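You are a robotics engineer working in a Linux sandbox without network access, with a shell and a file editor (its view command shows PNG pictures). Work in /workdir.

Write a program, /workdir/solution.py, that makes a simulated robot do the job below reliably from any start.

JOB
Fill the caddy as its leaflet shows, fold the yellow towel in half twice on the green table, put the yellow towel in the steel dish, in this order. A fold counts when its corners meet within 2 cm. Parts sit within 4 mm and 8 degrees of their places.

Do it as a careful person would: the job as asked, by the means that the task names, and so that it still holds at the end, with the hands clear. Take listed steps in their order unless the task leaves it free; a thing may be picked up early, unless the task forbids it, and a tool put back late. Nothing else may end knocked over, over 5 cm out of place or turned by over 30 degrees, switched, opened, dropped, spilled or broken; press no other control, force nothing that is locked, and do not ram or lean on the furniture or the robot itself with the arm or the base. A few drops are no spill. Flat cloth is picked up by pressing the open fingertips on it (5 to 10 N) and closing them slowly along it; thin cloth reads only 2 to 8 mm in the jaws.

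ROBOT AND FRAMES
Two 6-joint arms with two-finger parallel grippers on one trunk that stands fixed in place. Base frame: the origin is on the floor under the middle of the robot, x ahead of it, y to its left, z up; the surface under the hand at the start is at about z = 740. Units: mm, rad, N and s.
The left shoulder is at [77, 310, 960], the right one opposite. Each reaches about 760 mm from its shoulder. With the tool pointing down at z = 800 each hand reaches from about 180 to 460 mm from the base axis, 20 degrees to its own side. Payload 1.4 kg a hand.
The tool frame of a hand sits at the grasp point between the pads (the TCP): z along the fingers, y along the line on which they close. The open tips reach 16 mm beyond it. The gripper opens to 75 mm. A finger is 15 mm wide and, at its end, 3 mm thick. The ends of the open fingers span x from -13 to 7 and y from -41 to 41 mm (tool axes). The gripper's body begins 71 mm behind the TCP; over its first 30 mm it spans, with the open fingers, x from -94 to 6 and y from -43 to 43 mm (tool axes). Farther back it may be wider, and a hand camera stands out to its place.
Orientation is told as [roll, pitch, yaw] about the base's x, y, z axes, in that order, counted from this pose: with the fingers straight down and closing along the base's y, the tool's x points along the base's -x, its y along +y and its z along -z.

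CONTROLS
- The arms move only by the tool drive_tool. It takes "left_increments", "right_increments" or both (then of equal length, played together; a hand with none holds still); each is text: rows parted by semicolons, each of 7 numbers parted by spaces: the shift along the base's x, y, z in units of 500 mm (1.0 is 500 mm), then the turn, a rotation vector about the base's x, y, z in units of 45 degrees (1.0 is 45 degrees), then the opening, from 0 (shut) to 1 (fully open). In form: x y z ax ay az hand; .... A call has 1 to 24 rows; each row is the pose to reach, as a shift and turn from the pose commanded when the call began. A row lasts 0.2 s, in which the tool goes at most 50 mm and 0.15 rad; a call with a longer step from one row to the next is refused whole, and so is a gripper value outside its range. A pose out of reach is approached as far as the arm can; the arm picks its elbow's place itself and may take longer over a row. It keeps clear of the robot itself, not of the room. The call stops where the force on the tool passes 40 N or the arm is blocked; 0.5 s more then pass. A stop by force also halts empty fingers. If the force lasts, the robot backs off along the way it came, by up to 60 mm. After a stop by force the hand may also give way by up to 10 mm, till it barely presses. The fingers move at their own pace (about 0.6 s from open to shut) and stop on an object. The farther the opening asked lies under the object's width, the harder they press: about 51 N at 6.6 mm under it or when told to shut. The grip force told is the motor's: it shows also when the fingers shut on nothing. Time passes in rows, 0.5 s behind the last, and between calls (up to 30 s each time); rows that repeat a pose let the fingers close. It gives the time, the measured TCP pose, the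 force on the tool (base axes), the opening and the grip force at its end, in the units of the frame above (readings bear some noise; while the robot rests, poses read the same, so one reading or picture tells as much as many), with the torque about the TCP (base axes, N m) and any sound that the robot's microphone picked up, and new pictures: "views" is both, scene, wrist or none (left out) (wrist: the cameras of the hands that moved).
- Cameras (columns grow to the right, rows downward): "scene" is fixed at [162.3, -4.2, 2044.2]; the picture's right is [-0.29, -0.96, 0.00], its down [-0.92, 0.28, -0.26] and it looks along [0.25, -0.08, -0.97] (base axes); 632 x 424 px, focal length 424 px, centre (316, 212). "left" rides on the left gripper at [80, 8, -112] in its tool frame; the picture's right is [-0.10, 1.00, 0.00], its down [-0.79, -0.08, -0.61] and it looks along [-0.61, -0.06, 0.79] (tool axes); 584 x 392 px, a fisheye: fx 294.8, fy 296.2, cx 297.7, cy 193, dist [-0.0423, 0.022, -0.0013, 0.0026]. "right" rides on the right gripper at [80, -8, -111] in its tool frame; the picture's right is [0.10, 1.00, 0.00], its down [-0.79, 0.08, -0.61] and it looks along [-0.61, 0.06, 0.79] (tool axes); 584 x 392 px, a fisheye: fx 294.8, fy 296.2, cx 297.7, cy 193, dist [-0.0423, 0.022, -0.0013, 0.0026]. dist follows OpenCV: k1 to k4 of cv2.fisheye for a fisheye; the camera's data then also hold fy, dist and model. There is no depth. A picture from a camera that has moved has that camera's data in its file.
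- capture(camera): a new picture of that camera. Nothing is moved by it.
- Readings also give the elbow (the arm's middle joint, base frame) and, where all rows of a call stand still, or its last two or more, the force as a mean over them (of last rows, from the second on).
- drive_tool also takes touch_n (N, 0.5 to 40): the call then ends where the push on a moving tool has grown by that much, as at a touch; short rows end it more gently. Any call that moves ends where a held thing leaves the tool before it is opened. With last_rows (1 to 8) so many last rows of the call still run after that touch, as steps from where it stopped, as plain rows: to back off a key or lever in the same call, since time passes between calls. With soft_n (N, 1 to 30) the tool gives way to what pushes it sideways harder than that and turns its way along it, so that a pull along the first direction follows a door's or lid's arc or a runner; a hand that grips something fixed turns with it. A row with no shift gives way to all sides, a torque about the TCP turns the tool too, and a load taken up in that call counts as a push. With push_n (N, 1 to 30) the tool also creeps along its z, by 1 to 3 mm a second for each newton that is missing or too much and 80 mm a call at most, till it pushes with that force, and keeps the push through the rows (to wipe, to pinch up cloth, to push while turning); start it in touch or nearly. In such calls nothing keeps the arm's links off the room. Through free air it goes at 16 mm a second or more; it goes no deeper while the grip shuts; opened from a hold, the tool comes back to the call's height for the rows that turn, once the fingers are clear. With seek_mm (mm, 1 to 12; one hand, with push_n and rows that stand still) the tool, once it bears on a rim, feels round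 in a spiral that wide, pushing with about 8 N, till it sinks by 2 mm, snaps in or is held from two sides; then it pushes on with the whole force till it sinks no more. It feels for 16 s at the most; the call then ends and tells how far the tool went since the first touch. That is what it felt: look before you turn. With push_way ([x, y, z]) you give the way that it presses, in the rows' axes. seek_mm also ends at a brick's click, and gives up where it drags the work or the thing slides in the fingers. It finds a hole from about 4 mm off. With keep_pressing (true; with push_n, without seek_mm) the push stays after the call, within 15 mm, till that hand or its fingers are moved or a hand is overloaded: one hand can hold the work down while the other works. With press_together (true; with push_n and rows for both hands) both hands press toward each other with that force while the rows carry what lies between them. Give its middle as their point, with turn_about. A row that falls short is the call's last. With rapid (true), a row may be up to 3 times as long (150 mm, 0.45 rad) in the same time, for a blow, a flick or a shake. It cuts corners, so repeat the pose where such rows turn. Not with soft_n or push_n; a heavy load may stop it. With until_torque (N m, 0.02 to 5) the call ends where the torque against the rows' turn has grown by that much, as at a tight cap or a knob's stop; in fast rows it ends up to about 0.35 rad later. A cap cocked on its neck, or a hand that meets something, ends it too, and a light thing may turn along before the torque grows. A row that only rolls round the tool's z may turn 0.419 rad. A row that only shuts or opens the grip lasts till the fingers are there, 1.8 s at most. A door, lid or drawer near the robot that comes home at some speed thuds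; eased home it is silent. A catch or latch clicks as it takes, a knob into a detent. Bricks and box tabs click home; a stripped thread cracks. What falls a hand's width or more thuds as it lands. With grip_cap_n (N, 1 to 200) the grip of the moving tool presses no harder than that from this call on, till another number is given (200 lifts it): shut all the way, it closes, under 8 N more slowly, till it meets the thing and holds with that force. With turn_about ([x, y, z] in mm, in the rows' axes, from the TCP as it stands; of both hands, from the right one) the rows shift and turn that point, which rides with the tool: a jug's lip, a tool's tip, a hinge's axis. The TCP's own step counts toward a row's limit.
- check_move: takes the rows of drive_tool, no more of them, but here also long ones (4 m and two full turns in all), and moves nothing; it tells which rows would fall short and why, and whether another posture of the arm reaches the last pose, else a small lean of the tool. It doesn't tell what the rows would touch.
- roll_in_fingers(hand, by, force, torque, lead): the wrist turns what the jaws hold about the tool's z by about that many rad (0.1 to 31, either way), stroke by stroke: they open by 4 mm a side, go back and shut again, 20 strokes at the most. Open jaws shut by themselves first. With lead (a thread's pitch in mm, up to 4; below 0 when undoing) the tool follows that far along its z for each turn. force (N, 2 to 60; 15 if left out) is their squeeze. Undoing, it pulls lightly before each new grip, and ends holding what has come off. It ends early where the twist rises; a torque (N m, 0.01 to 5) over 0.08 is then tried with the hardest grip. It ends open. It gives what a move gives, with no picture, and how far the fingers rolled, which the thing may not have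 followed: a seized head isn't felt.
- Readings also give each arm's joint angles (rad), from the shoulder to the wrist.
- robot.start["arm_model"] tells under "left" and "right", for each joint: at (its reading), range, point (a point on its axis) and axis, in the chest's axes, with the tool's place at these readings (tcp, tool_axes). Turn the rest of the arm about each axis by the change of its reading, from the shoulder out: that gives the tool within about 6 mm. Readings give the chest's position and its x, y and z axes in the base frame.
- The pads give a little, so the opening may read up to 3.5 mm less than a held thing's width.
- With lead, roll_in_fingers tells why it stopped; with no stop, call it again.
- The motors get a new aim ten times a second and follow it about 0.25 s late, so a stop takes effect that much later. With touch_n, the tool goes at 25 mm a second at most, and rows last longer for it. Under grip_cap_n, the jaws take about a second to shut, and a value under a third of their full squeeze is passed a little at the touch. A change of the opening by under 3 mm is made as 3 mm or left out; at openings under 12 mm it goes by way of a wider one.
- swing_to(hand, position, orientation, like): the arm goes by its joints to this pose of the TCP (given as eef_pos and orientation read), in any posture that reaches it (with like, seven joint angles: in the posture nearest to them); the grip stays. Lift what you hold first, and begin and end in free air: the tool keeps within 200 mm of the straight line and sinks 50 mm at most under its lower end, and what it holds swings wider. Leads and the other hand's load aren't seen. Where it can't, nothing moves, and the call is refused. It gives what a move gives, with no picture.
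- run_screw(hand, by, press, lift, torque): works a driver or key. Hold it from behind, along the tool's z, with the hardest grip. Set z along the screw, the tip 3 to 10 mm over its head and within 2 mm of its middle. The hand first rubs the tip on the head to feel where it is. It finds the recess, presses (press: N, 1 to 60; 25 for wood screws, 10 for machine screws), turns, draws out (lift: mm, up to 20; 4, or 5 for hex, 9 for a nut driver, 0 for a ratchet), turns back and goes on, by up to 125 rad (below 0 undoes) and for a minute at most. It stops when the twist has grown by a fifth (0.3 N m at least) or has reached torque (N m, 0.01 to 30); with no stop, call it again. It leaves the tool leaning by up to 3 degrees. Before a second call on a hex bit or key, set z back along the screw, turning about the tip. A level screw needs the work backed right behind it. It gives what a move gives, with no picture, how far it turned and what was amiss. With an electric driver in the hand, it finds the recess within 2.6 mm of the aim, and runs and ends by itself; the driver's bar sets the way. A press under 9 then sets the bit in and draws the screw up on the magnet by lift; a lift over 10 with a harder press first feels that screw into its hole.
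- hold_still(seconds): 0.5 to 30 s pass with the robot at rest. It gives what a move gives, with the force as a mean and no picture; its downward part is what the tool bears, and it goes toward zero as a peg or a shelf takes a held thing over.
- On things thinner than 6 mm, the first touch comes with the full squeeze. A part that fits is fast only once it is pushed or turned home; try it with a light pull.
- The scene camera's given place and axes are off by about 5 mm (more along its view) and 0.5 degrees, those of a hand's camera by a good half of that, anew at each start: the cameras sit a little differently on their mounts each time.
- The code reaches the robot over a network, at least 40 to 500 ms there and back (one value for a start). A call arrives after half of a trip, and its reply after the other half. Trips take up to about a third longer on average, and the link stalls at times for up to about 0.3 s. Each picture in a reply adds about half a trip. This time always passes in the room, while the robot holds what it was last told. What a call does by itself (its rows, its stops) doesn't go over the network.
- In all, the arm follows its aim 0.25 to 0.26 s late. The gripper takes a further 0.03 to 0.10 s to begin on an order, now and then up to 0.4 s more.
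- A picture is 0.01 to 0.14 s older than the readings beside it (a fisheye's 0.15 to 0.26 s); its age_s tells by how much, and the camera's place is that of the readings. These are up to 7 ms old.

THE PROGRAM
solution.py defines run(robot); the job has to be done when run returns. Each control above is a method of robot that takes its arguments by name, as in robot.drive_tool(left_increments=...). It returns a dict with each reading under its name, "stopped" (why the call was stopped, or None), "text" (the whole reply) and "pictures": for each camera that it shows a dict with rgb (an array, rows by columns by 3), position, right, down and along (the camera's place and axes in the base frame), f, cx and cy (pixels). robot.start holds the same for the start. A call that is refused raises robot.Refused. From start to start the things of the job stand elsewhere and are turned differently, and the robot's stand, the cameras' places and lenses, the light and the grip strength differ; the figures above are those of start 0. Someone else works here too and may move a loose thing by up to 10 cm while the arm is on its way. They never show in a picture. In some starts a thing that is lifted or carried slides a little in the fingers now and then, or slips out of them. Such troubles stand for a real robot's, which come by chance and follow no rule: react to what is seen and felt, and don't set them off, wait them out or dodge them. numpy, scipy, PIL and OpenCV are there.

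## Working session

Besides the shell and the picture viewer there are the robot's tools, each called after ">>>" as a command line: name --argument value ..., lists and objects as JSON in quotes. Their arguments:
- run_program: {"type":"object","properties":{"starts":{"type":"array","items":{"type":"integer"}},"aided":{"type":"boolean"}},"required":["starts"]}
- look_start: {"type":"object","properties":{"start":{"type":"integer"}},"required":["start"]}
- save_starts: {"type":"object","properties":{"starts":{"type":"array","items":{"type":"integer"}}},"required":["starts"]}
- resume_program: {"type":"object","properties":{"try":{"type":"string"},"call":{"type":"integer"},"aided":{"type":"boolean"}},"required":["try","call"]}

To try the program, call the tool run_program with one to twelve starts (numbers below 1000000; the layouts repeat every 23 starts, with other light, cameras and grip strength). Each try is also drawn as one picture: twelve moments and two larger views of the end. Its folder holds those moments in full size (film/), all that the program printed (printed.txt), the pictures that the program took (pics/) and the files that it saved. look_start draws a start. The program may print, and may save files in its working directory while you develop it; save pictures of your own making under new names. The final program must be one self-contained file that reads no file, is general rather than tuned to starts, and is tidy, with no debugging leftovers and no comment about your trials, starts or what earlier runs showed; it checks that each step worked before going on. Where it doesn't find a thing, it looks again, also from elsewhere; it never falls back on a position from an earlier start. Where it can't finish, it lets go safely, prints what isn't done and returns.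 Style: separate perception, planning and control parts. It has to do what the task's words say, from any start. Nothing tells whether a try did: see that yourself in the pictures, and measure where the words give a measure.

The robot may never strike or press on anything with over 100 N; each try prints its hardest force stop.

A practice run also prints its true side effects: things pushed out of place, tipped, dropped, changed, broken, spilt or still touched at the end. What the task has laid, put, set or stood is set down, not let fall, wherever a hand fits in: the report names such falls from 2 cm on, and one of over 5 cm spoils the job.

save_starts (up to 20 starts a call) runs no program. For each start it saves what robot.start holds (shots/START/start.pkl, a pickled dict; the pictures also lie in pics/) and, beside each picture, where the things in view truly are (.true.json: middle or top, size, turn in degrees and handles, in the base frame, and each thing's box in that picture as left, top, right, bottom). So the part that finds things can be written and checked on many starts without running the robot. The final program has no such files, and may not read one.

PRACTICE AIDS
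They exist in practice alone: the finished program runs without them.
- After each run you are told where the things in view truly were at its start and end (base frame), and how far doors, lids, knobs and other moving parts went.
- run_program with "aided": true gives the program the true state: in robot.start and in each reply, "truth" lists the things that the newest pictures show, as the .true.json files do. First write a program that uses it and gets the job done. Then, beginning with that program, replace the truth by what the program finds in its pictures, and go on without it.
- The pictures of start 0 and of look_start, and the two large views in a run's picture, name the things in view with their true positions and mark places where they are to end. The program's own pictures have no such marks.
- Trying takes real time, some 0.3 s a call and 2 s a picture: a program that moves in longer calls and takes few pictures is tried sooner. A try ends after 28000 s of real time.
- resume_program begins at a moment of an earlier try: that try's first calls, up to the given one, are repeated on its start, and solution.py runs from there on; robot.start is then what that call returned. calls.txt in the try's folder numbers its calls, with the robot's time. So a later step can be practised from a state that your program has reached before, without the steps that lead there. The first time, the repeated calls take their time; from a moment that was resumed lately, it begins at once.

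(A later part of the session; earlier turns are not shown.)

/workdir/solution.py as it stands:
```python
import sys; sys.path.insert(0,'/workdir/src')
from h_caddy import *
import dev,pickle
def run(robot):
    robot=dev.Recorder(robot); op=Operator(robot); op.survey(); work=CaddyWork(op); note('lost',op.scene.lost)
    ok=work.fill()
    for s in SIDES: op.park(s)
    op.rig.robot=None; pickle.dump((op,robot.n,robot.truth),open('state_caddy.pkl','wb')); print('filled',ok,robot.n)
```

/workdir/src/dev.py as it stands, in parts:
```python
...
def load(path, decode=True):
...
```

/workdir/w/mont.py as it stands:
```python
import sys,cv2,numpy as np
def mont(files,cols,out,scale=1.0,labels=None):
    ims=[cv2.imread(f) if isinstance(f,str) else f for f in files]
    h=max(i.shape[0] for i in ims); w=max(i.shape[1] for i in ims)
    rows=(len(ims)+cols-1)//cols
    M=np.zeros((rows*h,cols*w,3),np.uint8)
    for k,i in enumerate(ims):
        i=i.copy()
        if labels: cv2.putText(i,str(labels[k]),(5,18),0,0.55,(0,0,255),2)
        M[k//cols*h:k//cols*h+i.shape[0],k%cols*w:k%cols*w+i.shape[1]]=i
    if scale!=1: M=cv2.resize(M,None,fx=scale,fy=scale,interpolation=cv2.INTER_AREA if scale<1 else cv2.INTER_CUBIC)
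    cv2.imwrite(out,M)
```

View /workdir/w/a.png

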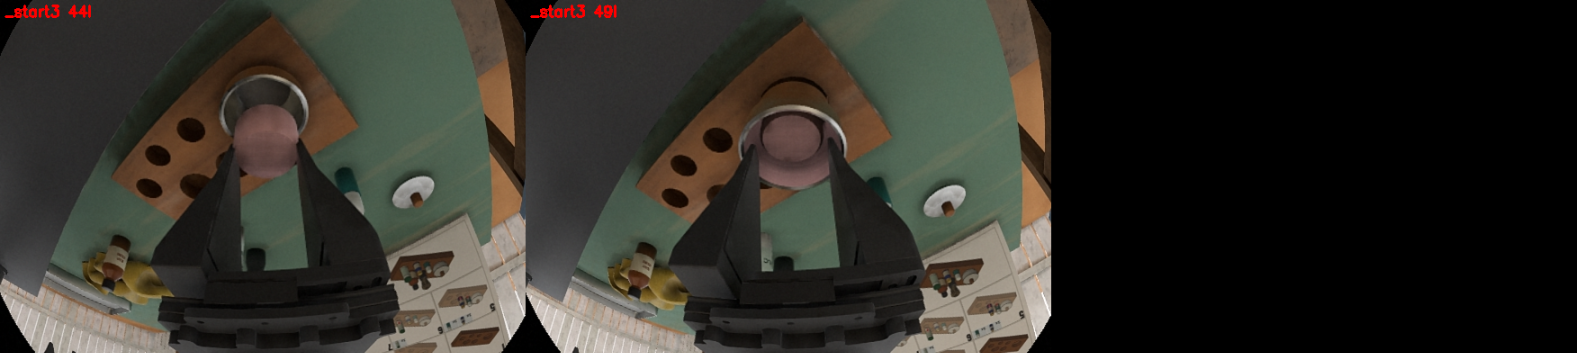

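```bash
cd /workdir && for s in 0 5 7 9 12 20; do echo "== $s"; grep -E "==|TROUBLE|enter|down" runs/016_start$s/dbg.txt | awk '{ if ($2=="==") printf "\n%s %s %s t%s: ", $1,$3,$4,$5; else if ($2=="TROUBLE") {printf "  **%s** ", $0} else { s=$0; sub(/^[0-9]+ /,"",s); split(s,a,"]"); sub(/ [a-z]+ /," ",a[1]); gsub(/ +/," ",a[1]); printf "%s] ", a[1] } }' | cut -c1-330; echo; done
```

```text
== 0

15 bowl left t7: enter [-1.5 0.5 -0.2] enter [-1.5 -0.6 -0.6] enter [-1. 0.7 -4.1] down [-0.7 1.1 -4.5] enter [-0.8 -0.5 -0.8] enter [-1.2 -0.2 -0.8] enter [ 0.2 0.5 -3.7] down [ 0.4 0.4 -4.1]   **48 TROUBLE the bowl does not go into its seat** 
49 bowl right t32: enter [0.2 1.2 0.9] enter [ 1.7 0.9 -0.9] enter [ 1. -0.3 -0.5] enter [-0.5 0.8 -0.8] enter [ 1.3 1.4 -4.5] down [ 1.4 1.9 -14.1] 
75 soap left t14: enter [-0.2 0. -6.4] down [ 0.8 0.5 -24.8] 
90 lid left t7: enter [ 1. -0.2 -5.8] 
101 wax right t32: enter [-0.3 2.2 -4.5] down [ -1.4 2.8 -14.4] 
115 oil left t40: enter [ 0.1 -0.4 0.6] enter [-0.4 -0.7 0.5] enter [ 0.2 -0.8 0.5] enter [ 1.1 -0.3 0.8] enter [ 0.7 -0.5 0.5] enter [-0.5 -0.2 0.1]   **148 TROUBLE the oil does not go into its seat** 
149 oil right t32: enter [2. 1.5 0.3] enter [-0.8 0.1 -6. ] down [ -0.5 0.4 -15.1] 
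166 talc left t32: enter [-0.1 -0. -7.3] down [ 0.2 0.6 -17.1] 
180 flask left t7: enter [-0.2 -0.6 -7.2] down [ -0.7 -1.1 -16.6] 
192 brush left t14: enter [ 0.4 0.3 -7.8] down [ 0.8 0.1 -16.6] 

== 5

15 bowl left t7: enter [ 0.3 -0.4 -7.1] down [ 0.6 -1.3 -16.4] 
28 soap right t49: enter [-0.4 -0.7 -5.6] down [ -0.3 -0.2 -13.6] 
43 lid right t23: enter [ 1.5 -0.1 -0.4] enter [ 1. 0.1 -3.9] 
57 wax left t7: enter [-0.2 -1.6 -6.7] down [ -0.1 -1.1 -16.2] 
71 oil right t23: enter [ 0.6 -0.3 -0.3] enter [ 0.6 -1. -1.3] enter [ 0.1 -1.2 -1.1] enter [-0.5 -2.5 -1.6] enter [ 0.9 0. -5.1] down [ 0.5 -0.4 -15.8] 
97 talc left t7: enter [-0.1 -0.6 -7.3] down [ -0.8 -0.1 -16.6] 
110 flask left t23: enter [-2.8 0.4 -0.8] enter [-2.8 1. -0.9] enter [-2.3 1.3 -7.9] down [ -2.2 1.2 -18.3] 
128 brush left t14: enter [-0.3 0.6 -7.2] down [ 0.5 0.8 -16.1] 

== 7

15 bowl left t7:   **22 TROUBLE the bowl has slipped out of the fingers** 
25 bowl right t40: enter [ 0.4 0.9 -6.6] down [ 0.7 1.1 -16.9] 
39 soap left t14: enter [-0.5 -0. -6.7] down [ -1.1 1.2 -22.6] 
53 lid left t7: enter [-0.1 0.3 -5.6] 
65 wax left t7: enter [-0.4 -0. -6.7] down [ 0.1 0.5 -16.8] 
77 oil left t32: enter [-0.4 -0.2 -5.9] down [ 0.1 -0.3 -16.8] 
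90 talc right t7: enter [ 0.3 -0.4 -7.8] down [ 1.3 -1.2 -16.6] 
103 flask left t23: enter [-1.8 1.5 -8.6] down [ -0.8 1.5 -16.2] 
116 brush left t7: enter [-0.6 -0. -6.3] down [ -0.8 0.3 -16.9] 

== 9

32 bowl left t14: enter [-0.6 -0.8 -4.2] down [ 2.9 -8.1 -11.8] enter [ 0.5 -2.2 -2.5] enter [ 0.1 -2. -2.3] enter [-0.5 -3.9 -1.3] enter [-0.2 -2.8 -2.3] enter [ 1.8 -4.1 -1.1]   **63 TROUBLE the bowl does not go into its seat** 
64 bowl right t32:   **67 TROUBLE things have been moved near the bowl** 
68 bowl left t0: enter [ 1.9 -0.8 -7.5] down [ 1.2 -0.5 -16.8] 
81 soap left t7: enter [ 0.9 -0.8 -6.6] down [ 0.6 -0.4 -25.2]   **93 TROUBLE the soap does not sit in its seat**   **134 TROUBLE the soap cannot be found**   **168 TROUBLE the soap cannot be found**   **202 TROUBLE the soap cannot be found**   **236 TROUBLE the soap cannot be found**   **270 TROUBLE the soap cannot be found**  

== 12

15 bowl left t7: enter [ 0.9 0.1 -6.7] down [ -0.1 0.5 -16.7] 
28 soap left t14: enter [ 0.9 0.2 -6.6] down [ 0.7 -0.8 -24.8] 
41 lid left t7: enter [ 0.7 0.2 -5.6] 
52 wax right t7: enter [-0.4 -0.5 -5. ] down [ -2.1 -0.3 -17.2] 
66 oil left t14: enter [ 0.5 -1.3 -6.3] down [ 0.1 -0.9 -17. ] 
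80 talc left t7: enter [ 1.2 -0.7 -5.7] down [ -0.1 -0.1 -17.2] 
92 flask right t7:   **95 TROUBLE the flask is not where it was** 
98 flask left t40: enter [-0.3 -0.8 -4.6] down [ -0.9 -0.8 -17.7] 
112 brush left t7: enter [ 0.3 -0.2 -7. ] down [ -0.1 0.7 -17.4] 

== 20

15 bowl left t32: enter [ 3.7 -6.5 -2. ]   **26 TROUBLE the bowl is not over its seat** enter [-0.1 1.7 -8.8] down [ -0.5 0.6 -14.3] 
34 soap left t7: enter [ 1.1 -0.5 -7.1] down [ 0. -0.2 -14.5] 
47 lid left t23: enter [ 0.5 -0.5 -4.4] 
59 wax right t40: enter [ 0.8 2.9 -1.8] enter [ 0.4 3. -3.9] down [ 0. 2.8 -14.1] 
76 oil left t7: enter [ 0.9 -0.8 -6. ] down [ 0.4 -1. -16.7] 
90 talc left t32: enter [ 0. -0.5 -7.1] down [ 0. -0.8 -15.9] 
103 flask left t7: enter [ 0.1 -1.1 -7.2] down [ -0.2 -0.4 -16.4] 
115 brush left t7: enter [-0.3 -1.1 -7. ] down [ 0.2 -0.4 -17.1] 
```

```bash
cd /workdir && sed -n 230,351p src/c_things.py
```

```text
        agreement, weight = np.array([part_evidence(view, shape, places) for view in views]).transpose(1, 0, 2)
        return np.sum(agreement * weight, axis=0) / (weight.sum(axis=0) + 0.15)

    best = feet[np.argsort(-scores(feet))[:8]]
    fine = (best[:, None] + [(x, y, 0.0) for x in (-2.0, 0.0, 2.0) for y in (-2.0, 0.0, 2.0)]).reshape(-1, 3)
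    values = scores(fine)
    return float(values.max()), fine[values.argmax()]


def part_edges(view, solid, reach, hidden):
    """Points on the part's visible outlines, where the picture has their edges, the normals, and how many were sought."""
    camera, eye = view.camera, solid.pose.to_local(view.camera.pose.p)
    curve = solid.shape.curves(eye)
    placed = curve.placed(solid.pose)
    pixels, normals = placed.in_picture(camera)
    rays = camera.rays(pixels + normals * np.array([-1.5, -0.2, 0.2, 1.5])[:, None, None]) @ solid.pose.R
    depths, colours = solid.shape.cast(eye, rays)
    sought = (colours[1] != colours[2]) & (colours[0] == colours[1]) & (colours[2] == colours[3])
    sought &= depths[1:3].min(axis=0) > np.linalg.norm(curve.points - eye, axis=1) - 5.0
    sought &= (colours.max(axis=0) > MIRROR_COLOUR) & np.isfinite(sample(view.rgb, pixels)[:, 0])
    sought &= ~hidden(camera.pose.p, placed.points)
    pixels, normals, colours = pixels[sought], normals[sought], colours[:, sought]
    offsets = np.arange(-reach - 2.0, reach + 2.01, 0.5)
    values = profiles(view.rgb, pixels, normals, offsets)
    strength = np.linalg.norm(values[:, 2:-6] - values[:, 6:-2], axis=-1)
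    choice = np.sqrt(strength)
    for colour, other_colour, part in ((colours[0], colours[3], values[:, :-8]), (colours[3], colours[0], values[:, 8:])):
        choice *= np.where(colour[:, None] == NOTHING, 1.0 - 0.8 * likeness(part, other_colour[:, None]),
                           0.03 + np.sqrt(likeness(part, colour[:, None])))
    shift, sound = peak_offsets(strength, offsets[4:-4], 14.0, choice)
    sound &= np.nan_to_num(choice).max(axis=1, initial=0.0) > 0.6
    return curve.points[sought][sound], (pixels + normals * shift[:, None])[sound], normals[sound], len(sound)


def fit_part(views, solid, spread, hidden, reaches=(8.0, 4.0, 2.5, 2.0)):
    """Fit the part's pose, known to within `spread` (a covariance of its twist), to the views.

    Gives the part at its new place, and the share of its visible outlines that the pictures bear out.
    """
    state, information, share = np.zeros(6), np.linalg.inv(spread), 0.0
    for reach in reaches:
        trial = Solid(solid.shape, solid.pose.nudged(state))
        found = [part_edges(view, trial, reach, hidden) for view in views]
        if sum(len(edges[0]) for edges in found) < 8:
            return solid, 0.0

        def residuals(twist):
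            pose = solid.pose.nudged(twist)
            return np.concatenate([np.sum((view.camera.project(pose.to_world(points)) - edges) * normals, axis=1)
                                   for view, (points, edges, normals, _) in zip(views, found)])

        steps = np.array([0.01] * 3 + [1e-4] * 3)
        state, _, errors = robust_fit(residuals, state, information, steps, max(0.5, reach / 4), 2.0, 4)
        share = np.sum(np.abs(errors) < 1.0) / max(20, sum(edges[3] for edges in found))
    return Solid(solid.shape, solid.pose.nudged(state)), share


def on_level(shift, rise=0.05, tip=1e-4):
    """The covariance of a twist that mostly shifts a thing along the table."""
    return np.diag(np.square([shift, shift, rise, tip, tip, 1e-4]))


DISH_HALF = np.array([142.5, 107.5, 15.0])
LEAFLET_HALF = np.array([96.5, 210.0])
LEAFLET_HEIGHT = 266.0


def top_view(views, points, colour):
    """How well the points suit a colour, as a mean over the views that see them, the steeper ones foremost."""
    total, weights = np.zeros(points.shape[:-1]), np.zeros(points.shape[:-1])
    for view in views:
        suits = np.sqrt(likeness(view.colours(points), COLOUR_NAMES.index(colour)))
        weight = np.isfinite(suits) * np.clip(-line_of_sight(view.camera.pose.p, points)[0][..., 2] - 0.3, 0, 1) ** 2
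        total, weights = total + np.nan_to_num(suits) * weight, weights + weight
    return total / (weights + 0.01)


def search_slab(layer, grid, yaws, half, ring):
    """The best match (score from -1 to 1, level pose) of a rectangle that is positive in the layer.

    `ring` tells for points in the rectangle's frame whether the layer is to be negative there.
    """
    cells = int((math.hypot(*half) + 30.0) / grid.cell)
    offsets = (np.stack(np.indices((2 * cells + 1,) * 2), axis=-1) - cells) * grid.cell
    best = (-np.inf, None)
    for yaw in yaws:
        local = offsets @ rot_z(yaw)[:2, :2]
        beyond = np.max(np.abs(local) - half, axis=-1)
        inside, outside = beyond < 0, (beyond > 0) & (beyond < 20.0) & ring(local)
        kernel = 0.5 * (inside / inside.sum() - outside / outside.sum())
        score = cv2.filter2D(layer.astype(np.float32), -1, kernel.astype(np.float32), borderType=cv2.BORDER_CONSTANT)
        cell = np.unravel_index(score.argmax(), score.shape)
        if score[cell] > best[0]:
            best = (float(score[cell]), Pose(grid.place(cell, TABLE_Z), grid.frame.R @ rot_z(yaw)))
    return best


def table_grid(calibration, cell):
    return Grid(-TABLE_HALF, TABLE_HALF, cell, calibration.table)


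def search_dish(views, calibration):
    """The steel dish as a block, or None."""
    grid = table_grid(calibration, 4.0)
    points = grid.points(TABLE_Z + 2 * DISH_HALF[2])
    layer = top_view(views, points, "steel") - top_view(views, points, "table")
    score, pose = search_slab(layer, grid, np.radians(np.arange(-90.0, 90.0, 2.0)), DISH_HALF[:2], lambda local: True)
    return Block.box(pose.shifted(DISH_HALF[2] * UP), DISH_HALF) if score > 0.3 else None


def search_leaflet(views, calibration):
    """The leaflet, which stands like a tent, as a block found by the foot of its front; or None."""
    grid = table_grid(calibration, 3.0)
    points = grid.points(TABLE_Z)
    layer = top_view(views, points, "paper") - top_view(views, points, "table")
    score, foot = search_slab(layer, grid, np.radians(np.arange(-50.0, 50.1, 2.0)), (7.0, LEAFLET_HALF[1]),
                              lambda local: local[..., 0] < 7.0)
    pose = foot @ Pose((LEAFLET_HALF[0] - 12.0, 0.0, 0.0), np.eye(3))
    slope = unit((LEAFLET_HEIGHT, 0.0, LEAFLET_HALF[0]))
    faces = [slope, slope * (-1, 1, 1), (0, 1, 0), (0, -1, 0), UP]
    distances = [LEAFLET_HALF[0] * slope[0]] * 2 + [LEAFLET_HALF[1]] * 2 + [LEAFLET_HEIGHT]
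    return Block(pose, faces, distances) if score > 0.25 else None
```

```bash
cd /workdir && ls runs/016_start20; grep -E "soap" -A3 runs/016_start20/dbg.txt | cut -c1-150 | head -30; grep -E "place soap" runs/016*/dbg.txt
```

```text
calls.txt
dbg.txt
film
film.png
log.pkl
pics
printed.txt
solution.py
state_caddy.pkl
34 == soap left 7 61.8
36 sight soap 0.91 [458.1 100.  739.5] [460.   99.1 740. ] None
39 gripped soap 32.9 [ 0.1  0.4 -0. ]
40   grip 1.0 0.85 [ 1.1 -0.1  0.1 -0.  -0.1 -0. ] None
40 place soap 24.0 40.2 -13.99
42   grip 1.0 0.94 [-0.5  0.   0.3 -0.   0.1  0. ] True
42 hover soap [ 0.8 -1.  13.7] True
43 enter soap [ 1.1 -0.5 -7.1] [ 0.   0.4 -0.4]
44 down soap [  0.   -0.2 -14.5] [-1.   1.2 -0.7]
47 seated soap 0.6 0.58 [-0.1  0.4 -0.3] 0.21 True
47 == lid left 23 90.7
49 sight lid 0.99 [615.9 373.2 740.4] [615.6 373.6 740. ] None
52 gripped lid 12.5 [-0.9 -1.3  0.3]
runs/016_start0/dbg.txt:83 place soap 12.0 40.2 -1.29
runs/016_start12/dbg.txt:34 place soap 12.0 40.2 -1.38
runs/016_start14/dbg.txt:54 place soap 12.0 40.2 -1.2
runs/016_start16/dbg.txt:42 place soap 15.0 40.2 -2.96
runs/016_start17/dbg.txt:38 place soap 24.0 40.2 -14.69
runs/016_start20/dbg.txt:40 place soap 24.0 40.2 -13.99
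runs/016_start3/dbg.txt:42 place soap 12.0 40.2 -1.17
runs/016_start5/dbg.txt:36 place soap 24.0 40.2 -15.2
runs/016_start7/dbg.txt:46 place soap 15.0 40.2 -2.97
runs/016_start9/dbg.txt:86 place soap 12.0 40.2 -1.56
```

```bash
cd /workdir && cat src/d_towel.py src/x0.py
```

```text
from c_things import *  # build: drop

# ======================================================================================
# Perception: the towel
# ======================================================================================
CLOTH_Z = TABLE_Z + 3.0


def is_towel(rgb):
    r, g, b = rgb[..., 0], rgb[..., 1], rgb[..., 2]
    return (g > 1.6 * b) & (g > 0.74 * r) & (g < 1.04 * r) & (r > 25)


def fit_line(points):
    """A point on the best straight line through the points, its direction and their scatter about it."""
    middle = points.mean(axis=0)
    values, vectors = np.linalg.eigh((points - middle).T @ (points - middle) / len(points))
    direction = vectors[:, -1] * (np.sign(vectors[:, -1] @ (points[-1] - points[0])) or 1.0)
    return middle, direction, math.sqrt(max(values[-2], 0.0))


def crossing(first, second):
    """Where two level lines (point, direction) meet."""
    (p, u), (q, v) = first[:2], second[:2]
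    return p + u * np.cross(q - p, v)[2] / (np.cross(u, v)[2] + 1e-9)


class Corner:
    """A corner of the outline; `ahead` leaves it anticlockwise along the outline and `behind` clockwise."""

    def __init__(self, point, ahead, behind, flaw, index):
        self.point, self.ahead, self.behind, self.flaw, self.index = point, ahead, behind, flaw, index
        self.inward = unit(ahead + behind)


class TowelMap:
    """The towel's outline on the table, put together from views."""

    STEP = 2.0

    def __init__(self, middle, half=450.0, cell=2.0, z=CLOTH_Z):
        self.grid, self.z = Grid(np.asarray(middle)[:2] - half, np.asarray(middle)[:2] + half, cell), z
        self.points = self.grid.points(z)
        self.rgb = np.full(self.points.shape, np.nan, np.float32)
        self.quality = np.zeros(self.grid.shape)
        self.bare = np.zeros(self.grid.shape, bool)
        self.mask = self.bare.copy()
        self.outline = np.zeros((0, 3))
        self.eyes = []

    def add(self, view, hidden=None):
        rgb = view.colours(self.points)
        sight = view.camera.pose.p - self.points
        length = np.linalg.norm(sight, axis=-1)
        quality = np.where(np.isfinite(rgb[..., 0]), (sight[..., 2] / length) ** 3 * 300.0 / (length + 300.0), 0.0)
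        if hidden is not None:
            quality[hidden(view.camera.pose.p, self.points)] = 0.0
        better = quality > self.quality
        self.rgb[better], self.quality[better] = rgb[better], quality[better]
        self.bare |= ndimage.binary_erosion(is_table(rgb) & (quality > 0.1))
        self.eyes.append(view.camera.pose.p)
        self._trace()

    def _trace(self):
        mask = ndimage.binary_closing(is_towel(self.rgb) & ~self.bare, iterations=2)
        labels, count = ndimage.label(ndimage.binary_opening(mask))
        sizes = np.bincount(labels.ravel())[1:] * self.grid.cell ** 2
        if count == 0 or sizes.max() < 1500.0:
            self.mask, self.outline = np.zeros_like(mask), np.zeros((0, 3))
            return
        self.mask = ndimage.binary_fill_holes(ndimage.binary_dilation(labels == sizes.argmax() + 1) & mask)
        fine = cv2.resize(cv2.GaussianBlur(self.mask.astype(np.float32), (0, 0), 0.7), None, fx=2, fy=2)
        contours = cv2.findContours((fine > 0.42).astype(np.uint8), cv2.RETR_EXTERNAL, cv2.CHAIN_APPROX_NONE)[0]
        points = self.grid.place(max(contours, key=len)[:, 0, ::-1] / 2.0 - 0.25, self.z)
        points = ndimage.gaussian_filter1d(points, 1.0, axis=0, mode="wrap")
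        points = points[::-1] if np.cross(points, np.roll(points, -1, axis=0))[:, 2].sum() < 0 else points
        run = np.concatenate([[0.0], np.cumsum(np.linalg.norm(np.diff(points, axis=0), axis=1))])
        self.outline = np.stack([np.interp(np.arange(0.0, run[-1], self.STEP), run, axis) for axis in points.T], 1)

    @property
    def area(self):
        return self.mask.sum() * self.grid.cell ** 2

    @property
    def middle(self):
        return self.points[self.mask].mean(axis=0)

    def doubtful(self, least=0.2):
        """Points of the outline next to which the table has not been seen well."""
        near = ndimage.minimum_filter(self.quality, 7)
        return self.outline[self.grid.lookup(near, self.outline) < least]

    def stretch(self, index, first, last):
        """The outline from `first` to `last` mm onward from the point with this index."""
        steps = np.arange(round(first / self.STEP), round(last / self.STEP), 1 if last > first else -1)
        return self.outline[(index + steps) % len(self.outline)]

    def corners(self):
        """The outline's convex corners, those most like a flat, free corner of the cloth first."""
        if len(self.outline) < 60:
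            return []
        ahead, behind = (np.roll(self.outline, k, axis=0) - self.outline for k in (-10, 10))
        angles = np.arctan2(np.cross(ahead, behind)[:, 2], np.sum(ahead * behind, axis=1)) % (2 * math.pi)
        peaks = (angles == ndimage.minimum_filter1d(angles, 17, mode="wrap")) & (angles < 2.5)
        shade = np.nan_to_num(self.rgb[..., 0])
        seen = ndimage.minimum_filter(self.quality, 5) > 0.05
        corners = []
        for index in np.flatnonzero(peaks):
            lines = [fit_line(self.stretch(index, sign * 6.0, sign * 46.0)) for sign in (1.0, -1.0)]
            point, angle = crossing(*lines), math.acos(np.clip(lines[0][1] @ lines[1][1], -1.0, 1.0))
            blunt = np.linalg.norm(self.stretch(index, -10.0, 10.0) - point, axis=1).min()
            point = point if blunt < 8.0 else self.outline[index]
            patch = point + np.array([a * lines[0][1] + b * lines[1][1]
                                      for a in range(7, 46, 4) for b in range(7, 46, 4) if a + b < 62])
            tones = self.grid.lookup(shade, patch)
            flaw = ((angle - math.pi / 2) / 0.3) ** 2 + (max(blunt - 2.0, 0.0) / 3.0) ** 2
            flaw += (lines[0][2] ** 2 + lines[1][2] ** 2) / 1.2 ** 2 + (tones.std() / (tones.mean() + 1) / 0.1) ** 2
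            if self.grid.lookup(seen, self.stretch(index, -20.0, 20.0)).min() > 0.5:
                corners.append(Corner(point, lines[0][1], lines[1][1], math.sqrt(flaw), index))
        return sorted(corners, key=lambda corner: corner.flaw)


class Heap(Thing):
    """The towel as something to keep clear of: a mound over its outline."""

    def __init__(self, towel):
        self.grid, self.middle = towel.grid, towel.middle
        self.gaps = towel.grid.cell * (ndimage.distance_transform_edt(~towel.mask)
                                       - ndimage.distance_transform_edt(towel.mask))

    def distance(self, points):
        gaps, heights = self.grid.lookup(self.gaps, points, 200.0), np.asarray(points)[..., 2] - TABLE_Z
        return np.maximum(np.maximum(gaps + 8.0, heights - 55.0), 0.7 * (gaps + heights))

    def hides(self, eye, points):
        rays = line_of_sight(eye, points)[0]
        return np.any([self.distance(points - back * rays) < -3.0 for back in (10.0, 25.0, 40.0)], axis=0)
"""dev-only: aided experiment helpers"""
from g_moves import *
import dev, pickle, time
np.set_printoptions(precision=1,suppress=True,linewidth=170)
def log(*a):
    with open('dbg.txt','a') as f: print(*a,file=f)
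class X(Operator):
    def __init__(s,robot):
        s.robot=dev.Recorder(robot); super().__init__(s.robot); s.cal=s.calibration; s.T=s.robot.truth; s.K=s.rig.kinematics
    def save(s,tag):
        r=s.robot; s.robot=s.rig.robot=None; pickle.dump((s,r.n),open(f'state_{tag}.pkl','wb')); s.robot=s.rig.robot=r; log('saved',tag,'call',r.n)
    @staticmethod
    def resume(robot,path):
        s,n=pickle.load(open(path,'rb')); s.robot=s.rig.robot=dev.Recorder(robot); s.robot.truth.update({**s.T,**s.robot.truth}); s.T=s.robot.truth; s.robot.n=n; return s
    def tow(s,tag=''):
        t=s.T['yellow towel']; c=np.array(t['own_corners']); log(s.robot.n,tag,'corners',c.astype(int).tolist(),'open',t['lies_open'],'top',t['top_z'],'' if t['call']==s.robot.n else 'OLD'); return c
    def reach(s,side,p,yaw=None,tilt=0.0,rise=0,lean=True):
        """tips at p; tilt radial (lean ok) or about closing axis"""
        az=s.K[side].azimuth(p); yaw=az if yaw is None else yaw
        for t in np.arange(tilt,1.3,0.05):
            R=rot(-t*heading(az+math.pi/2))@hand_axes(yaw) if lean else hand_axes(yaw,t*np.sign(math.cos(yaw-az)))
            P=tip_pose(p,R)
            if s.space.reaches(side,P) and s.space.reaches(side,P.shifted((0,0,rise))): return P
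    def go(s,side,goal,opening=None,**o):
        try: super().go(side,goal,opening,**o)
        except Trouble as e:
            log('TROUBLE',e,s.robot.n,goal.p,[l[:200] for l in s.rig.reply['text'].split('\n') if 'reach' in l or 'stopped' in l])
            if 'free way' in str(e): s.rig.move(side,*s.space.sweep(side,s.rig.hand(side),goal),opening=opening)
    def both(s,ways,**o):
        ok=s.rig.follow(ways,**o)
        if not ok: log('SHORT',s.robot.n,[l[:200] for l in s.rig.reply['text'].split('\n') if 'reach' in l or 'stopped' in l])
        return ok
    def calibrate(s,sides=SIDES):
        cad=s.T['wooden caddy']; c=np.array(cad['centre']); s.cal.set_caddy([c[0],c[1],math.radians(cad['yaw'])])
        s.cal.set_table([*s.T['green table']['top'][:2],0]); s.tab=np.array(s.T['green table']['top'])
        s.space.obstacles['leaflet']=Block.box(Pose(s.tab+[250,300,133],np.eye(3)),(110,260,133))
        s.space.obstacles['dish']=Block.box(Pose(s.tab+[-165,-385,15],np.eye(3)),(108,143,15))
        s.space.obstacles['caddy']=Block.box(Pose(at_height(c,785),rot_z(math.radians(cad['yaw']))),(110,56,48))
        for side in SIDES: s.look(side)
        for side in sides:
            s.park(other(side)); eyes=[]
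            for h in (300,220): eyes.append(s.view(side,at_height(c,764),(h,),avoid=eyes).camera.pose.p)
        s.park('left')
    def top(s,M,tag,C=()):
        c=np.array(s.T['yellow towel']['own_corners'])
        im=np.nan_to_num(M.rgb).clip(0,255).astype(np.uint8)[::-1,::-1,::-1].copy(); px=lambda q:(int(M.grid.shape[1]-1-M.grid.cells(q)[1]),int(M.grid.shape[0]-1-M.grid.cells(q)[0]))
        for i,q in enumerate(c): cv2.putText(im,str(i),(px(q)[0]-4,px(q)[1]+4),0,.4,(0,0,255),1)
        for q in C[:5]: cv2.putText(im,'%.1f'%q.flaw,(px(q.point-30*q.inward)[0]-10,px(q.point-30*q.inward)[1]+4),0,.4,(255,255,255),1)
        o=px(M.middle); o=np.clip(o,150,M.grid.shape[0]-150); cv2.imwrite(f'top_{s.robot.n:03d}_{tag}.png',im[o[1]-150:o[1]+150,o[0]-150:o[0]+150]); pickle.dump((M.grid,M.rgb,M.quality,M.bare,c),open(f'map_{s.robot.n:03d}.pkl','wb'))
    def survey(s,tag,side='right',size=150,heights=(300,360,420),cell=2.0):
        mid=at_height(s.T['yellow towel']['centre'],743); M=TowelMap(mid,225*cell,cell); pts=mid+np.array([(a,b,0) for a in (-size,0,size) for b in (-size,0,size)])
        for k in range(4):
            M.add(s.view(side,pts,heights,avoid=M.eyes)); pts=M.doubtful(0.12)
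            if len(pts)<3: break
            pts=pts[::3]; pts=pts+(pts-M.middle)/np.linalg.norm(pts-M.middle,axis=1)[:,None]*25
        c=s.tow(tag); C=M.corners(); log(' views',k+1,'area',M.area,'found',[(q.point[:2].round().tolist(),round(q.flaw,1),round(float(np.linalg.norm(c-q.point,axis=1).min()))) for q in C[:5]])
        s.top(M,tag,C); return M,c
    def near(s,M,c):
        q=min(M.corners(),key=lambda q:np.linalg.norm(q.point-c))
        if np.linalg.norm(q.point-c)>30: log('corner not found',c); d=unit(at_height(M.middle-c,0)); return Corner(at_height(c,743),rot_z(-.785)@d,rot_z(.785)@d,9,0)
        return q
    def pinch(s,poses,opening=40,force=6,rows=6,lift=25,shot=False):
        rig=s.rig
        for k,P in poses.items(): s.go(k,P.shifted((0,0,45)),opening)
        s.both({k:[P.shifted((0,0,8))] for k,P in poses.items()},step=25); rig.settle({k:P.shifted((0,0,8)) for k,P in poses.items()},1.0,2)
        up={k:rig.arms[k].aim for k in poses}; f0={k:rig.arms[k].force for k in poses}
        rig.nudge({k:np.array([0,0,-8,0,0,0])+rig.arms[k].give(P,-force*UP,P.to_world((0,0,16))) for k,P in poses.items()},step=10,rest=2)
        for k,P in poses.items(): log(s.robot.n,k,'press dev',P.twist_to(rig.hand(k))[:3],'f',rig.arms[k].force-f0[k],'tilt',round(math.degrees(math.acos(min(1,-P.R[2,2])))))
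        if shot:
            for k in poses: rig.picture(k)
        if not rig.grip({k:0 for k in poses},rows): log('cut',rig.reply['stopped'][:70]); rig.grip({k:0 for k in poses},2)
        rig.drive({k:straight(rig.arms[k].aim,up[k].shifted((0,0,lift-8)),12,.1)+[up[k].shifted((0,0,lift-8))] for k in poses})
        for k in poses:
            log(s.robot.n,k,'width',rig.arms[k].width)
            if shot: rig.picture(k)
        return {k:rig.arms[k].width>1.0 for k in poses}
    def release(s,sides,opening=40,lift=60):
        s.rig.grip({k:opening for k in sides},3); s.rig.follow({k:[s.space.lifted(k,s.rig.hand(k),s.rig.hand(k).p[2]+lift)] for k in sides},step=25)
    def take(s,side,q,along,sign=1,across=None,side_in=16,**o):
        """ridge along edge `along` of corner q"""
        for op in (40,52,64):
            n=unit(np.cross(UP,along)); n=n*np.sign(n@q.inward); oth=q.ahead if abs(q.ahead@along)<.7 else q.behind
            pt=q.point+side_in*along+oth*(op/2+5)/max(oth@n,.6)
            P=s.reach(side,at_height(pt,741),bearing(sign*along),rise=45,lean=False)
            if s.pinch({side:P},op,**o)[side]: return P,op
        log('TAKE FAILED'); return P,op
    def options(s,side,q,end,inward_end):
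        out=[]
        for along in (q.ahead,q.behind):
            for sign in (1,-1):
                pt=at_height(q.point+28*q.inward,741); P=s.reach(side,pt,bearing(sign*along),rise=45,lean=False)
                if P is None or s.space.clearance(side,P,40,ignore=('arm',))<3: continue
                for off in (0,.3,-.3,.6,-.6,.9,-.9):
                    yaw=bearing(sign*along)+wrap(inward_end+off-bearing(q.inward)); Q=s.reach(side,at_height(end,742),yaw,rise=30)
                    if Q is not None: out.append((abs(off)+2*math.acos(min(1,-P.R[2,2]))+abs(Q.R[2,1])*2+.2*(sign<0),along,sign,Q))
        return min(out,key=lambda o:o[0])
    def carry(s,side,q,end,inward_end,up=15):
        cost,along,sign,Q=s.options(side,q,end,inward_end); log('carry cost',cost)
        s.take(side,q,along,sign)
        s.both({side:s.space.sweep(side,s.rig.hand(side),Q.shifted((0,0,up)))},step=25)
        s.rig.move(side,Q.shifted((0,0,5)),step=15); s.release([side])
```

```bash
cd /workdir && ls runs | tr '\n' ' '; echo; for d in runs/011*; do echo $d; grep -E "saved|corners" $d/dbg.txt | tail -4 | cut -c1-200; tail -1 $d/calls.txt; done; python - <<'E'
import json
d=json.load(open('/workdir/shots/0/pics/000_scene.true.json')) if False else None
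import glob
f=glob.glob('/workdir/shots/0/**/*scene*.true.json',recursive=True)[0]
d=json.load(open(f))
for t in (d['things'] if isinstance(d,dict) else d):
    if 'towel' in t['name'] or 'dish' in t['name']: print(t)
print([k for k in d] if isinstance(d,dict) else '')
E
cat runs/011*/solution.py | head -70
```

```text
003_start0 004_start0 004_start3 004_start7 005_start10 005_start15 005_start2 005_start4 006_start7 007_start10 007_start18 007_start2 008_start13 008_start14 008_start20 008_start3 008_start4 008_start6 008_start8 008_start9 009_start20 009_start21 009_start4 009_start6 009_start8 009_start9 010_start10 010_start2 010_start21 010_start9 011_start10 011_start2 011_start21 011_start9 012_start0 012_start1 012_start12 012_start13 012_start14 012_start17 012_start19 012_start2 012_start20 012_start3 012_start5 012_start8 013_start0 013_start20 013_start3 013_start5 014_start20 014_start5 015_start0 015_start12 015_start5 015_start8 016_start0 016_start12 016_start14 016_start16 016_start17 016_start20 016_start3 016_start5 016_start7 016_start9 
runs/011_start10
75 near corners [[370, -28, 743], [438, -59, 791], [431, -323, 797], [365, -292, 743]] open 0.48 top 831.0 
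79 down corners [[370, -28, 743], [407, -56, 750], [390, -321, 744], [363, -293, 743]] open 0.47 top 777.0 
86 d corners [[372, -25, 743], [410, -51, 749], [391, -319, 745], [363, -293, 743]] open 0.48 top 778.0 
saved d call 86
86 183.7 s capture
runs/011_start2
79 near corners [[406, -30, 748], [436, -209, 768], [465, -213, 810], [366, -216, 743]] open 0.28 top 823.0 
83 down corners [[406, -30, 748], [432, -206, 755], [438, -213, 765], [365, -216, 743]] open 0.27 top 797.0 
88 d corners [[404, -32, 749], [440, -207, 762], [426, -220, 778], [372, -215, 743]] open 0.27 top 797.0 
saved d call 88
88 162.8 s capture
runs/011_start21
74 near corners [[455, -139, 743], [514, -118, 794], [504, -368, 807], [407, -326, 743]] open 0.43 top 852.0 
78 down corners [[455, -139, 743], [476, -121, 742], [466, -370, 749], [407, -326, 743]] open 0.42 top 793.0 
85 d corners [[440, -149, 744], [479, -114, 743], [471, -371, 752], [407, -326, 743]] open 0.42 top 787.0 
saved d call 85
85 157.7 s capture
runs/011_start9
78 near corners [[332, -93, 743], [418, -107, 797], [417, -356, 795], [358, -369, 743]] open 0.52 top 830.0 
82 down corners [[331, -93, 743], [370, -109, 748], [374, -358, 747], [351, -368, 743]] open 0.51 top 770.0 
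89 d corners [[331, -93, 743], [365, -110, 748], [354, -358, 749], [351, -368, 743]] open 0.51 top 767.0 
saved d call 89
89 190.1 s capture
{'name': 'yellow towel', 'centre': [457.0, -196.0, 761.0], 'corners': [[378.0, -171.0, 743.0], [489.0, -355.0, 743.0], [562.0, -224.0, 744.0], [479.0, -77.0, 752.0]], 'top_z': 802.0, 'own_corners': [[446.0, -113.0, 746.0], [368.0, -255.0, 748.0], [489.0, -355.0, 743.0], [538.0, -161.0, 743.0]], 'lies_open': 0.32, 'box': [311, 180, 394, 227]}
{'name': 'steel dish', 'top': [445.0, -535.0, 744.0], 'size': [204.0, 274.0], 'yaw': -90.0}
['time_s', 'things']
import sys; sys.path.insert(0,'/workdir/src')
from x0 import *
def run(robot):
    x=X(robot); rig=x.rig; x.calibrate(); T=x.T; tab=x.tab
    M,c=x.survey('a',size=100); q=x.near(M,c[2])
    way=heading(-0.3); x.carry('right',q,q.point+28*q.inward+way*200,bearing(-way))
    M,c=x.survey('b'); q=x.near(M,c[1])
    xn=max(280,tab[0]-280); yc=tab[1]-90
    x.carry('right',q,np.array([xn,yc+130,0]),-0.5)
    M,c=x.survey('c'); x.save('c'); q1=x.near(M,c[1]); q2=x.near(M,c[2])
    x.park('right'); h=unit(q2.point-q1.point); log('hem',np.linalg.norm(q2.point-q1.point))
    PL,opL=x.take('left',q1,h); x.both({'left':[PL.shifted((0,0,4))]}); PR,opR=x.take('right',q2,-h)
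    half=278/2-16-3
    def both(xx,z): return {'left':x.reach('left',np.array([xx,yc+half,z]),-math.pi/2),'right':x.reach('right',np.array([xx,yc-half,z]),math.pi/2)}
    def path(W,**o): x.both({k:[w[k] for w in W] for k in SIDES},**o)
    def shots(tag):
        V=[x.look(k) for k in SIDES]; x.robot.capture(camera='scene'); c=x.tow(tag); log('  f',rig.arms['left'].force,rig.arms['right'].force,rig.arms['left'].width,rig.arms['right'].width,'hands',rig.hand('left').p,rig.hand('right').p); return c
    path([both(xn+80,860),both(xn+60,1000),both(xn,1130)],step=30,rest=3); shots('hang'); x.save('hang')
    path([both(xn+70,1090),both(xn+140,1015),both(xn+235,920)],step=25); c=shots('apex')
    x0=(c[0,0]+c[3,0])/2+(rig.hand('left').p[0]+rig.hand('right').p[0]-c[1,0]-c[2,0])/2*0
    path([both(x0+150,885),both(x0+70,810)],step=20); c=shots('near'); x0=(c[0,0]+c[3,0])/2
    path([both(x0+25,750)],step=15); c=shots('down')
    x.release(SIDES); x.park('left')
    M,c=x.survey('d',size=120,cell=1.5); x.save('d')
import sys; sys.path.insert(0,'/workdir/src')
from x0 import *
def run(robot):
    x=X(robot); rig=x.rig; x.calibrate(); T=x.T; tab=x.tab
    M,c=x.survey('a',size=100); q=x.near(M,c[2])
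    way=heading(-0.3); x.carry('right',q,q.point+28*q.inward+way*200,bearing(-way))
    M,c=x.survey('b'); q=x.near(M,c[1])
    xn=max(280,tab[0]-280); yc=tab[1]-90
    x.carry('right',q,np.array([xn,yc+130,0]),-0.5)
    M,c=x.survey('c'); x.save('c'); q1=x.near(M,c[1]); q2=x.near(M,c[2])
    x.park('right'); h=unit(q2.point-q1.point); log('hem',np.linalg.norm(q2.point-q1.point))
    PL,opL=x.take('left',q1,h); x.both({'left':[PL.shifted((0,0,4))]}); PR,opR=x.take('right',q2,-h)
    half=278/2-16-3
    def both(xx,z): return {'left':x.reach('left',np.array([xx,yc+half,z]),-math.pi/2),'right':x.reach('right',np.array([xx,yc-half,z]),math.pi/2)}
    def path(W,**o): x.both({k:[w[k] for w in W] for k in SIDES},**o)
    def shots(tag):
        V=[x.look(k) for k in SIDES]; x.robot.capture(camera='scene'); c=x.tow(tag); log('  f',rig.arms['left'].force,rig.arms['right'].force,rig.arms['left'].width,rig.arms['right'].width,'hands',rig.hand('left').p,rig.hand('right').p); return c
    path([both(xn+80,860),both(xn+60,1000),both(xn,1130)],step=30,rest=3); shots('hang'); x.save('hang')
    path([both(xn+70,1090),both(xn+140,1015),both(xn+235,920)],step=25); c=shots('apex')
    x0=(c[0,0]+c[3,0])/2+(rig.hand('left').p[0]+rig.hand('right').p[0]-c[1,0]-c[2,0])/2*0
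    path([both(x0+150,885),both(x0+70,810)],step=20); c=shots('near'); x0=(c[0,0]+c[3,0])/2
    path([both(x0+25,750)],step=15); c=shots('down')
    x.release(SIDES); x.park('left')
    M,c=x.survey('d',size=120,cell=1.5); x.save('d')
import sys; sys.path.insert(0,'/workdir/src')
from x0 import *
def run(robot):
    x=X(robot); rig=x.rig; x.calibrate(); T=x.T; tab=x.tab
    M,c=x.survey('a',size=100); q=x.near(M,c[2])
    way=heading(-0.3); x.carry('right',q,q.point+28*q.inward+way*200,bearing(-way))
    M,c=x.survey('b'); q=x.near(M,c[1])
    xn=max(280,tab[0]-280); yc=tab[1]-90
    x.carry('right',q,np.array([xn,yc+130,0]),-0.5)
    M,c=x.survey('c'); x.save('c'); q1=x.near(M,c[1]); q2=x.near(M,c[2])
    x.park('right'); h=unit(q2.point-q1.point); log('hem',np.linalg.norm(q2.point-q1.point))
    PL,opL=x.take('left',q1,h); x.both({'left':[PL.shifted((0,0,4))]}); PR,opR=x.take('right',q2,-h)
    half=278/2-16-3
    def both(xx,z): return {'left':x.reach('left',np.array([xx,yc+half,z]),-math.pi/2),'right':x.reach('right',np.array([xx,yc-half,z]),math.pi/2)}
    def path(W,**o): x.both({k:[w[k] for w in W] for k in SIDES},**o)
    def shots(tag):
        V=[x.look(k) for k in SIDES]; x.robot.capture(camera='scene'); c=x.tow(tag); log('  f',rig.arms['left'].force,rig.arms['right'].force,rig.arms['left'].width,rig.arms['right'].width,'hands',rig.hand('left').p,rig.hand('right').p); return c
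    path([both(xn+80,860),both(xn+60,1000),both(xn,1130)],step=30,rest=3); shots('hang'); x.save('hang')
    path([both(xn+70,1090),both(xn+140,1015),both(xn+235,920)],step=25); c=shots('apex')
    x0=(c[0,0]+c[3,0])/2+(rig.hand('left').p[0]+rig.hand('right').p[0]-c[1,0]-c[2,0])/2*0
    path([both(x0+150,885),both(x0+70,810)],step=20); c=shots('near'); x0=(c[0,0]+c[3,0])/2
    path([both(x0+25,750)],step=15); c=shots('down')
```

```bash
cd /workdir && cat w/tops.py; python - <<'E'
import sys,glob,cv2; sys.path.insert(0,'/workdir/w')
from mont import mont
fs=sorted(glob.glob('/workdir/runs/011_*/top_*.png')); 
mont([cv2.imread(f) for f in fs],4,'/workdir/w/a.png',scale=1.1,labels=[f[18:].replace('/top','') for f in fs])
E
```

```text
import sys,glob; sys.path.insert(0,'/workdir/w'); from mont import mont
import numpy as np
runs=sorted(glob.glob(f'/workdir/runs/{sys.argv[1]}*')); sc=float(sys.argv[2]) if len(sys.argv)>2 else .75
F=[sorted(glob.glob(r+'/top_*.png')) for r in runs]; n=max(map(len,F)); ims=[];lab=[]
for r,f in zip(runs,F):
    ims+=f+[np.zeros((9,9,3),np.uint8)]*(n-len(f)); lab+=[r.split('start')[-1]+' '+x.split('top_')[-1][:-4] for x in f]+['']*(n-len(f))
cols=n*max(1,int(1900/(300*sc*n)))
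mont(ims,cols,'/workdir/w/a.png',scale=sc,labels=lab)
```

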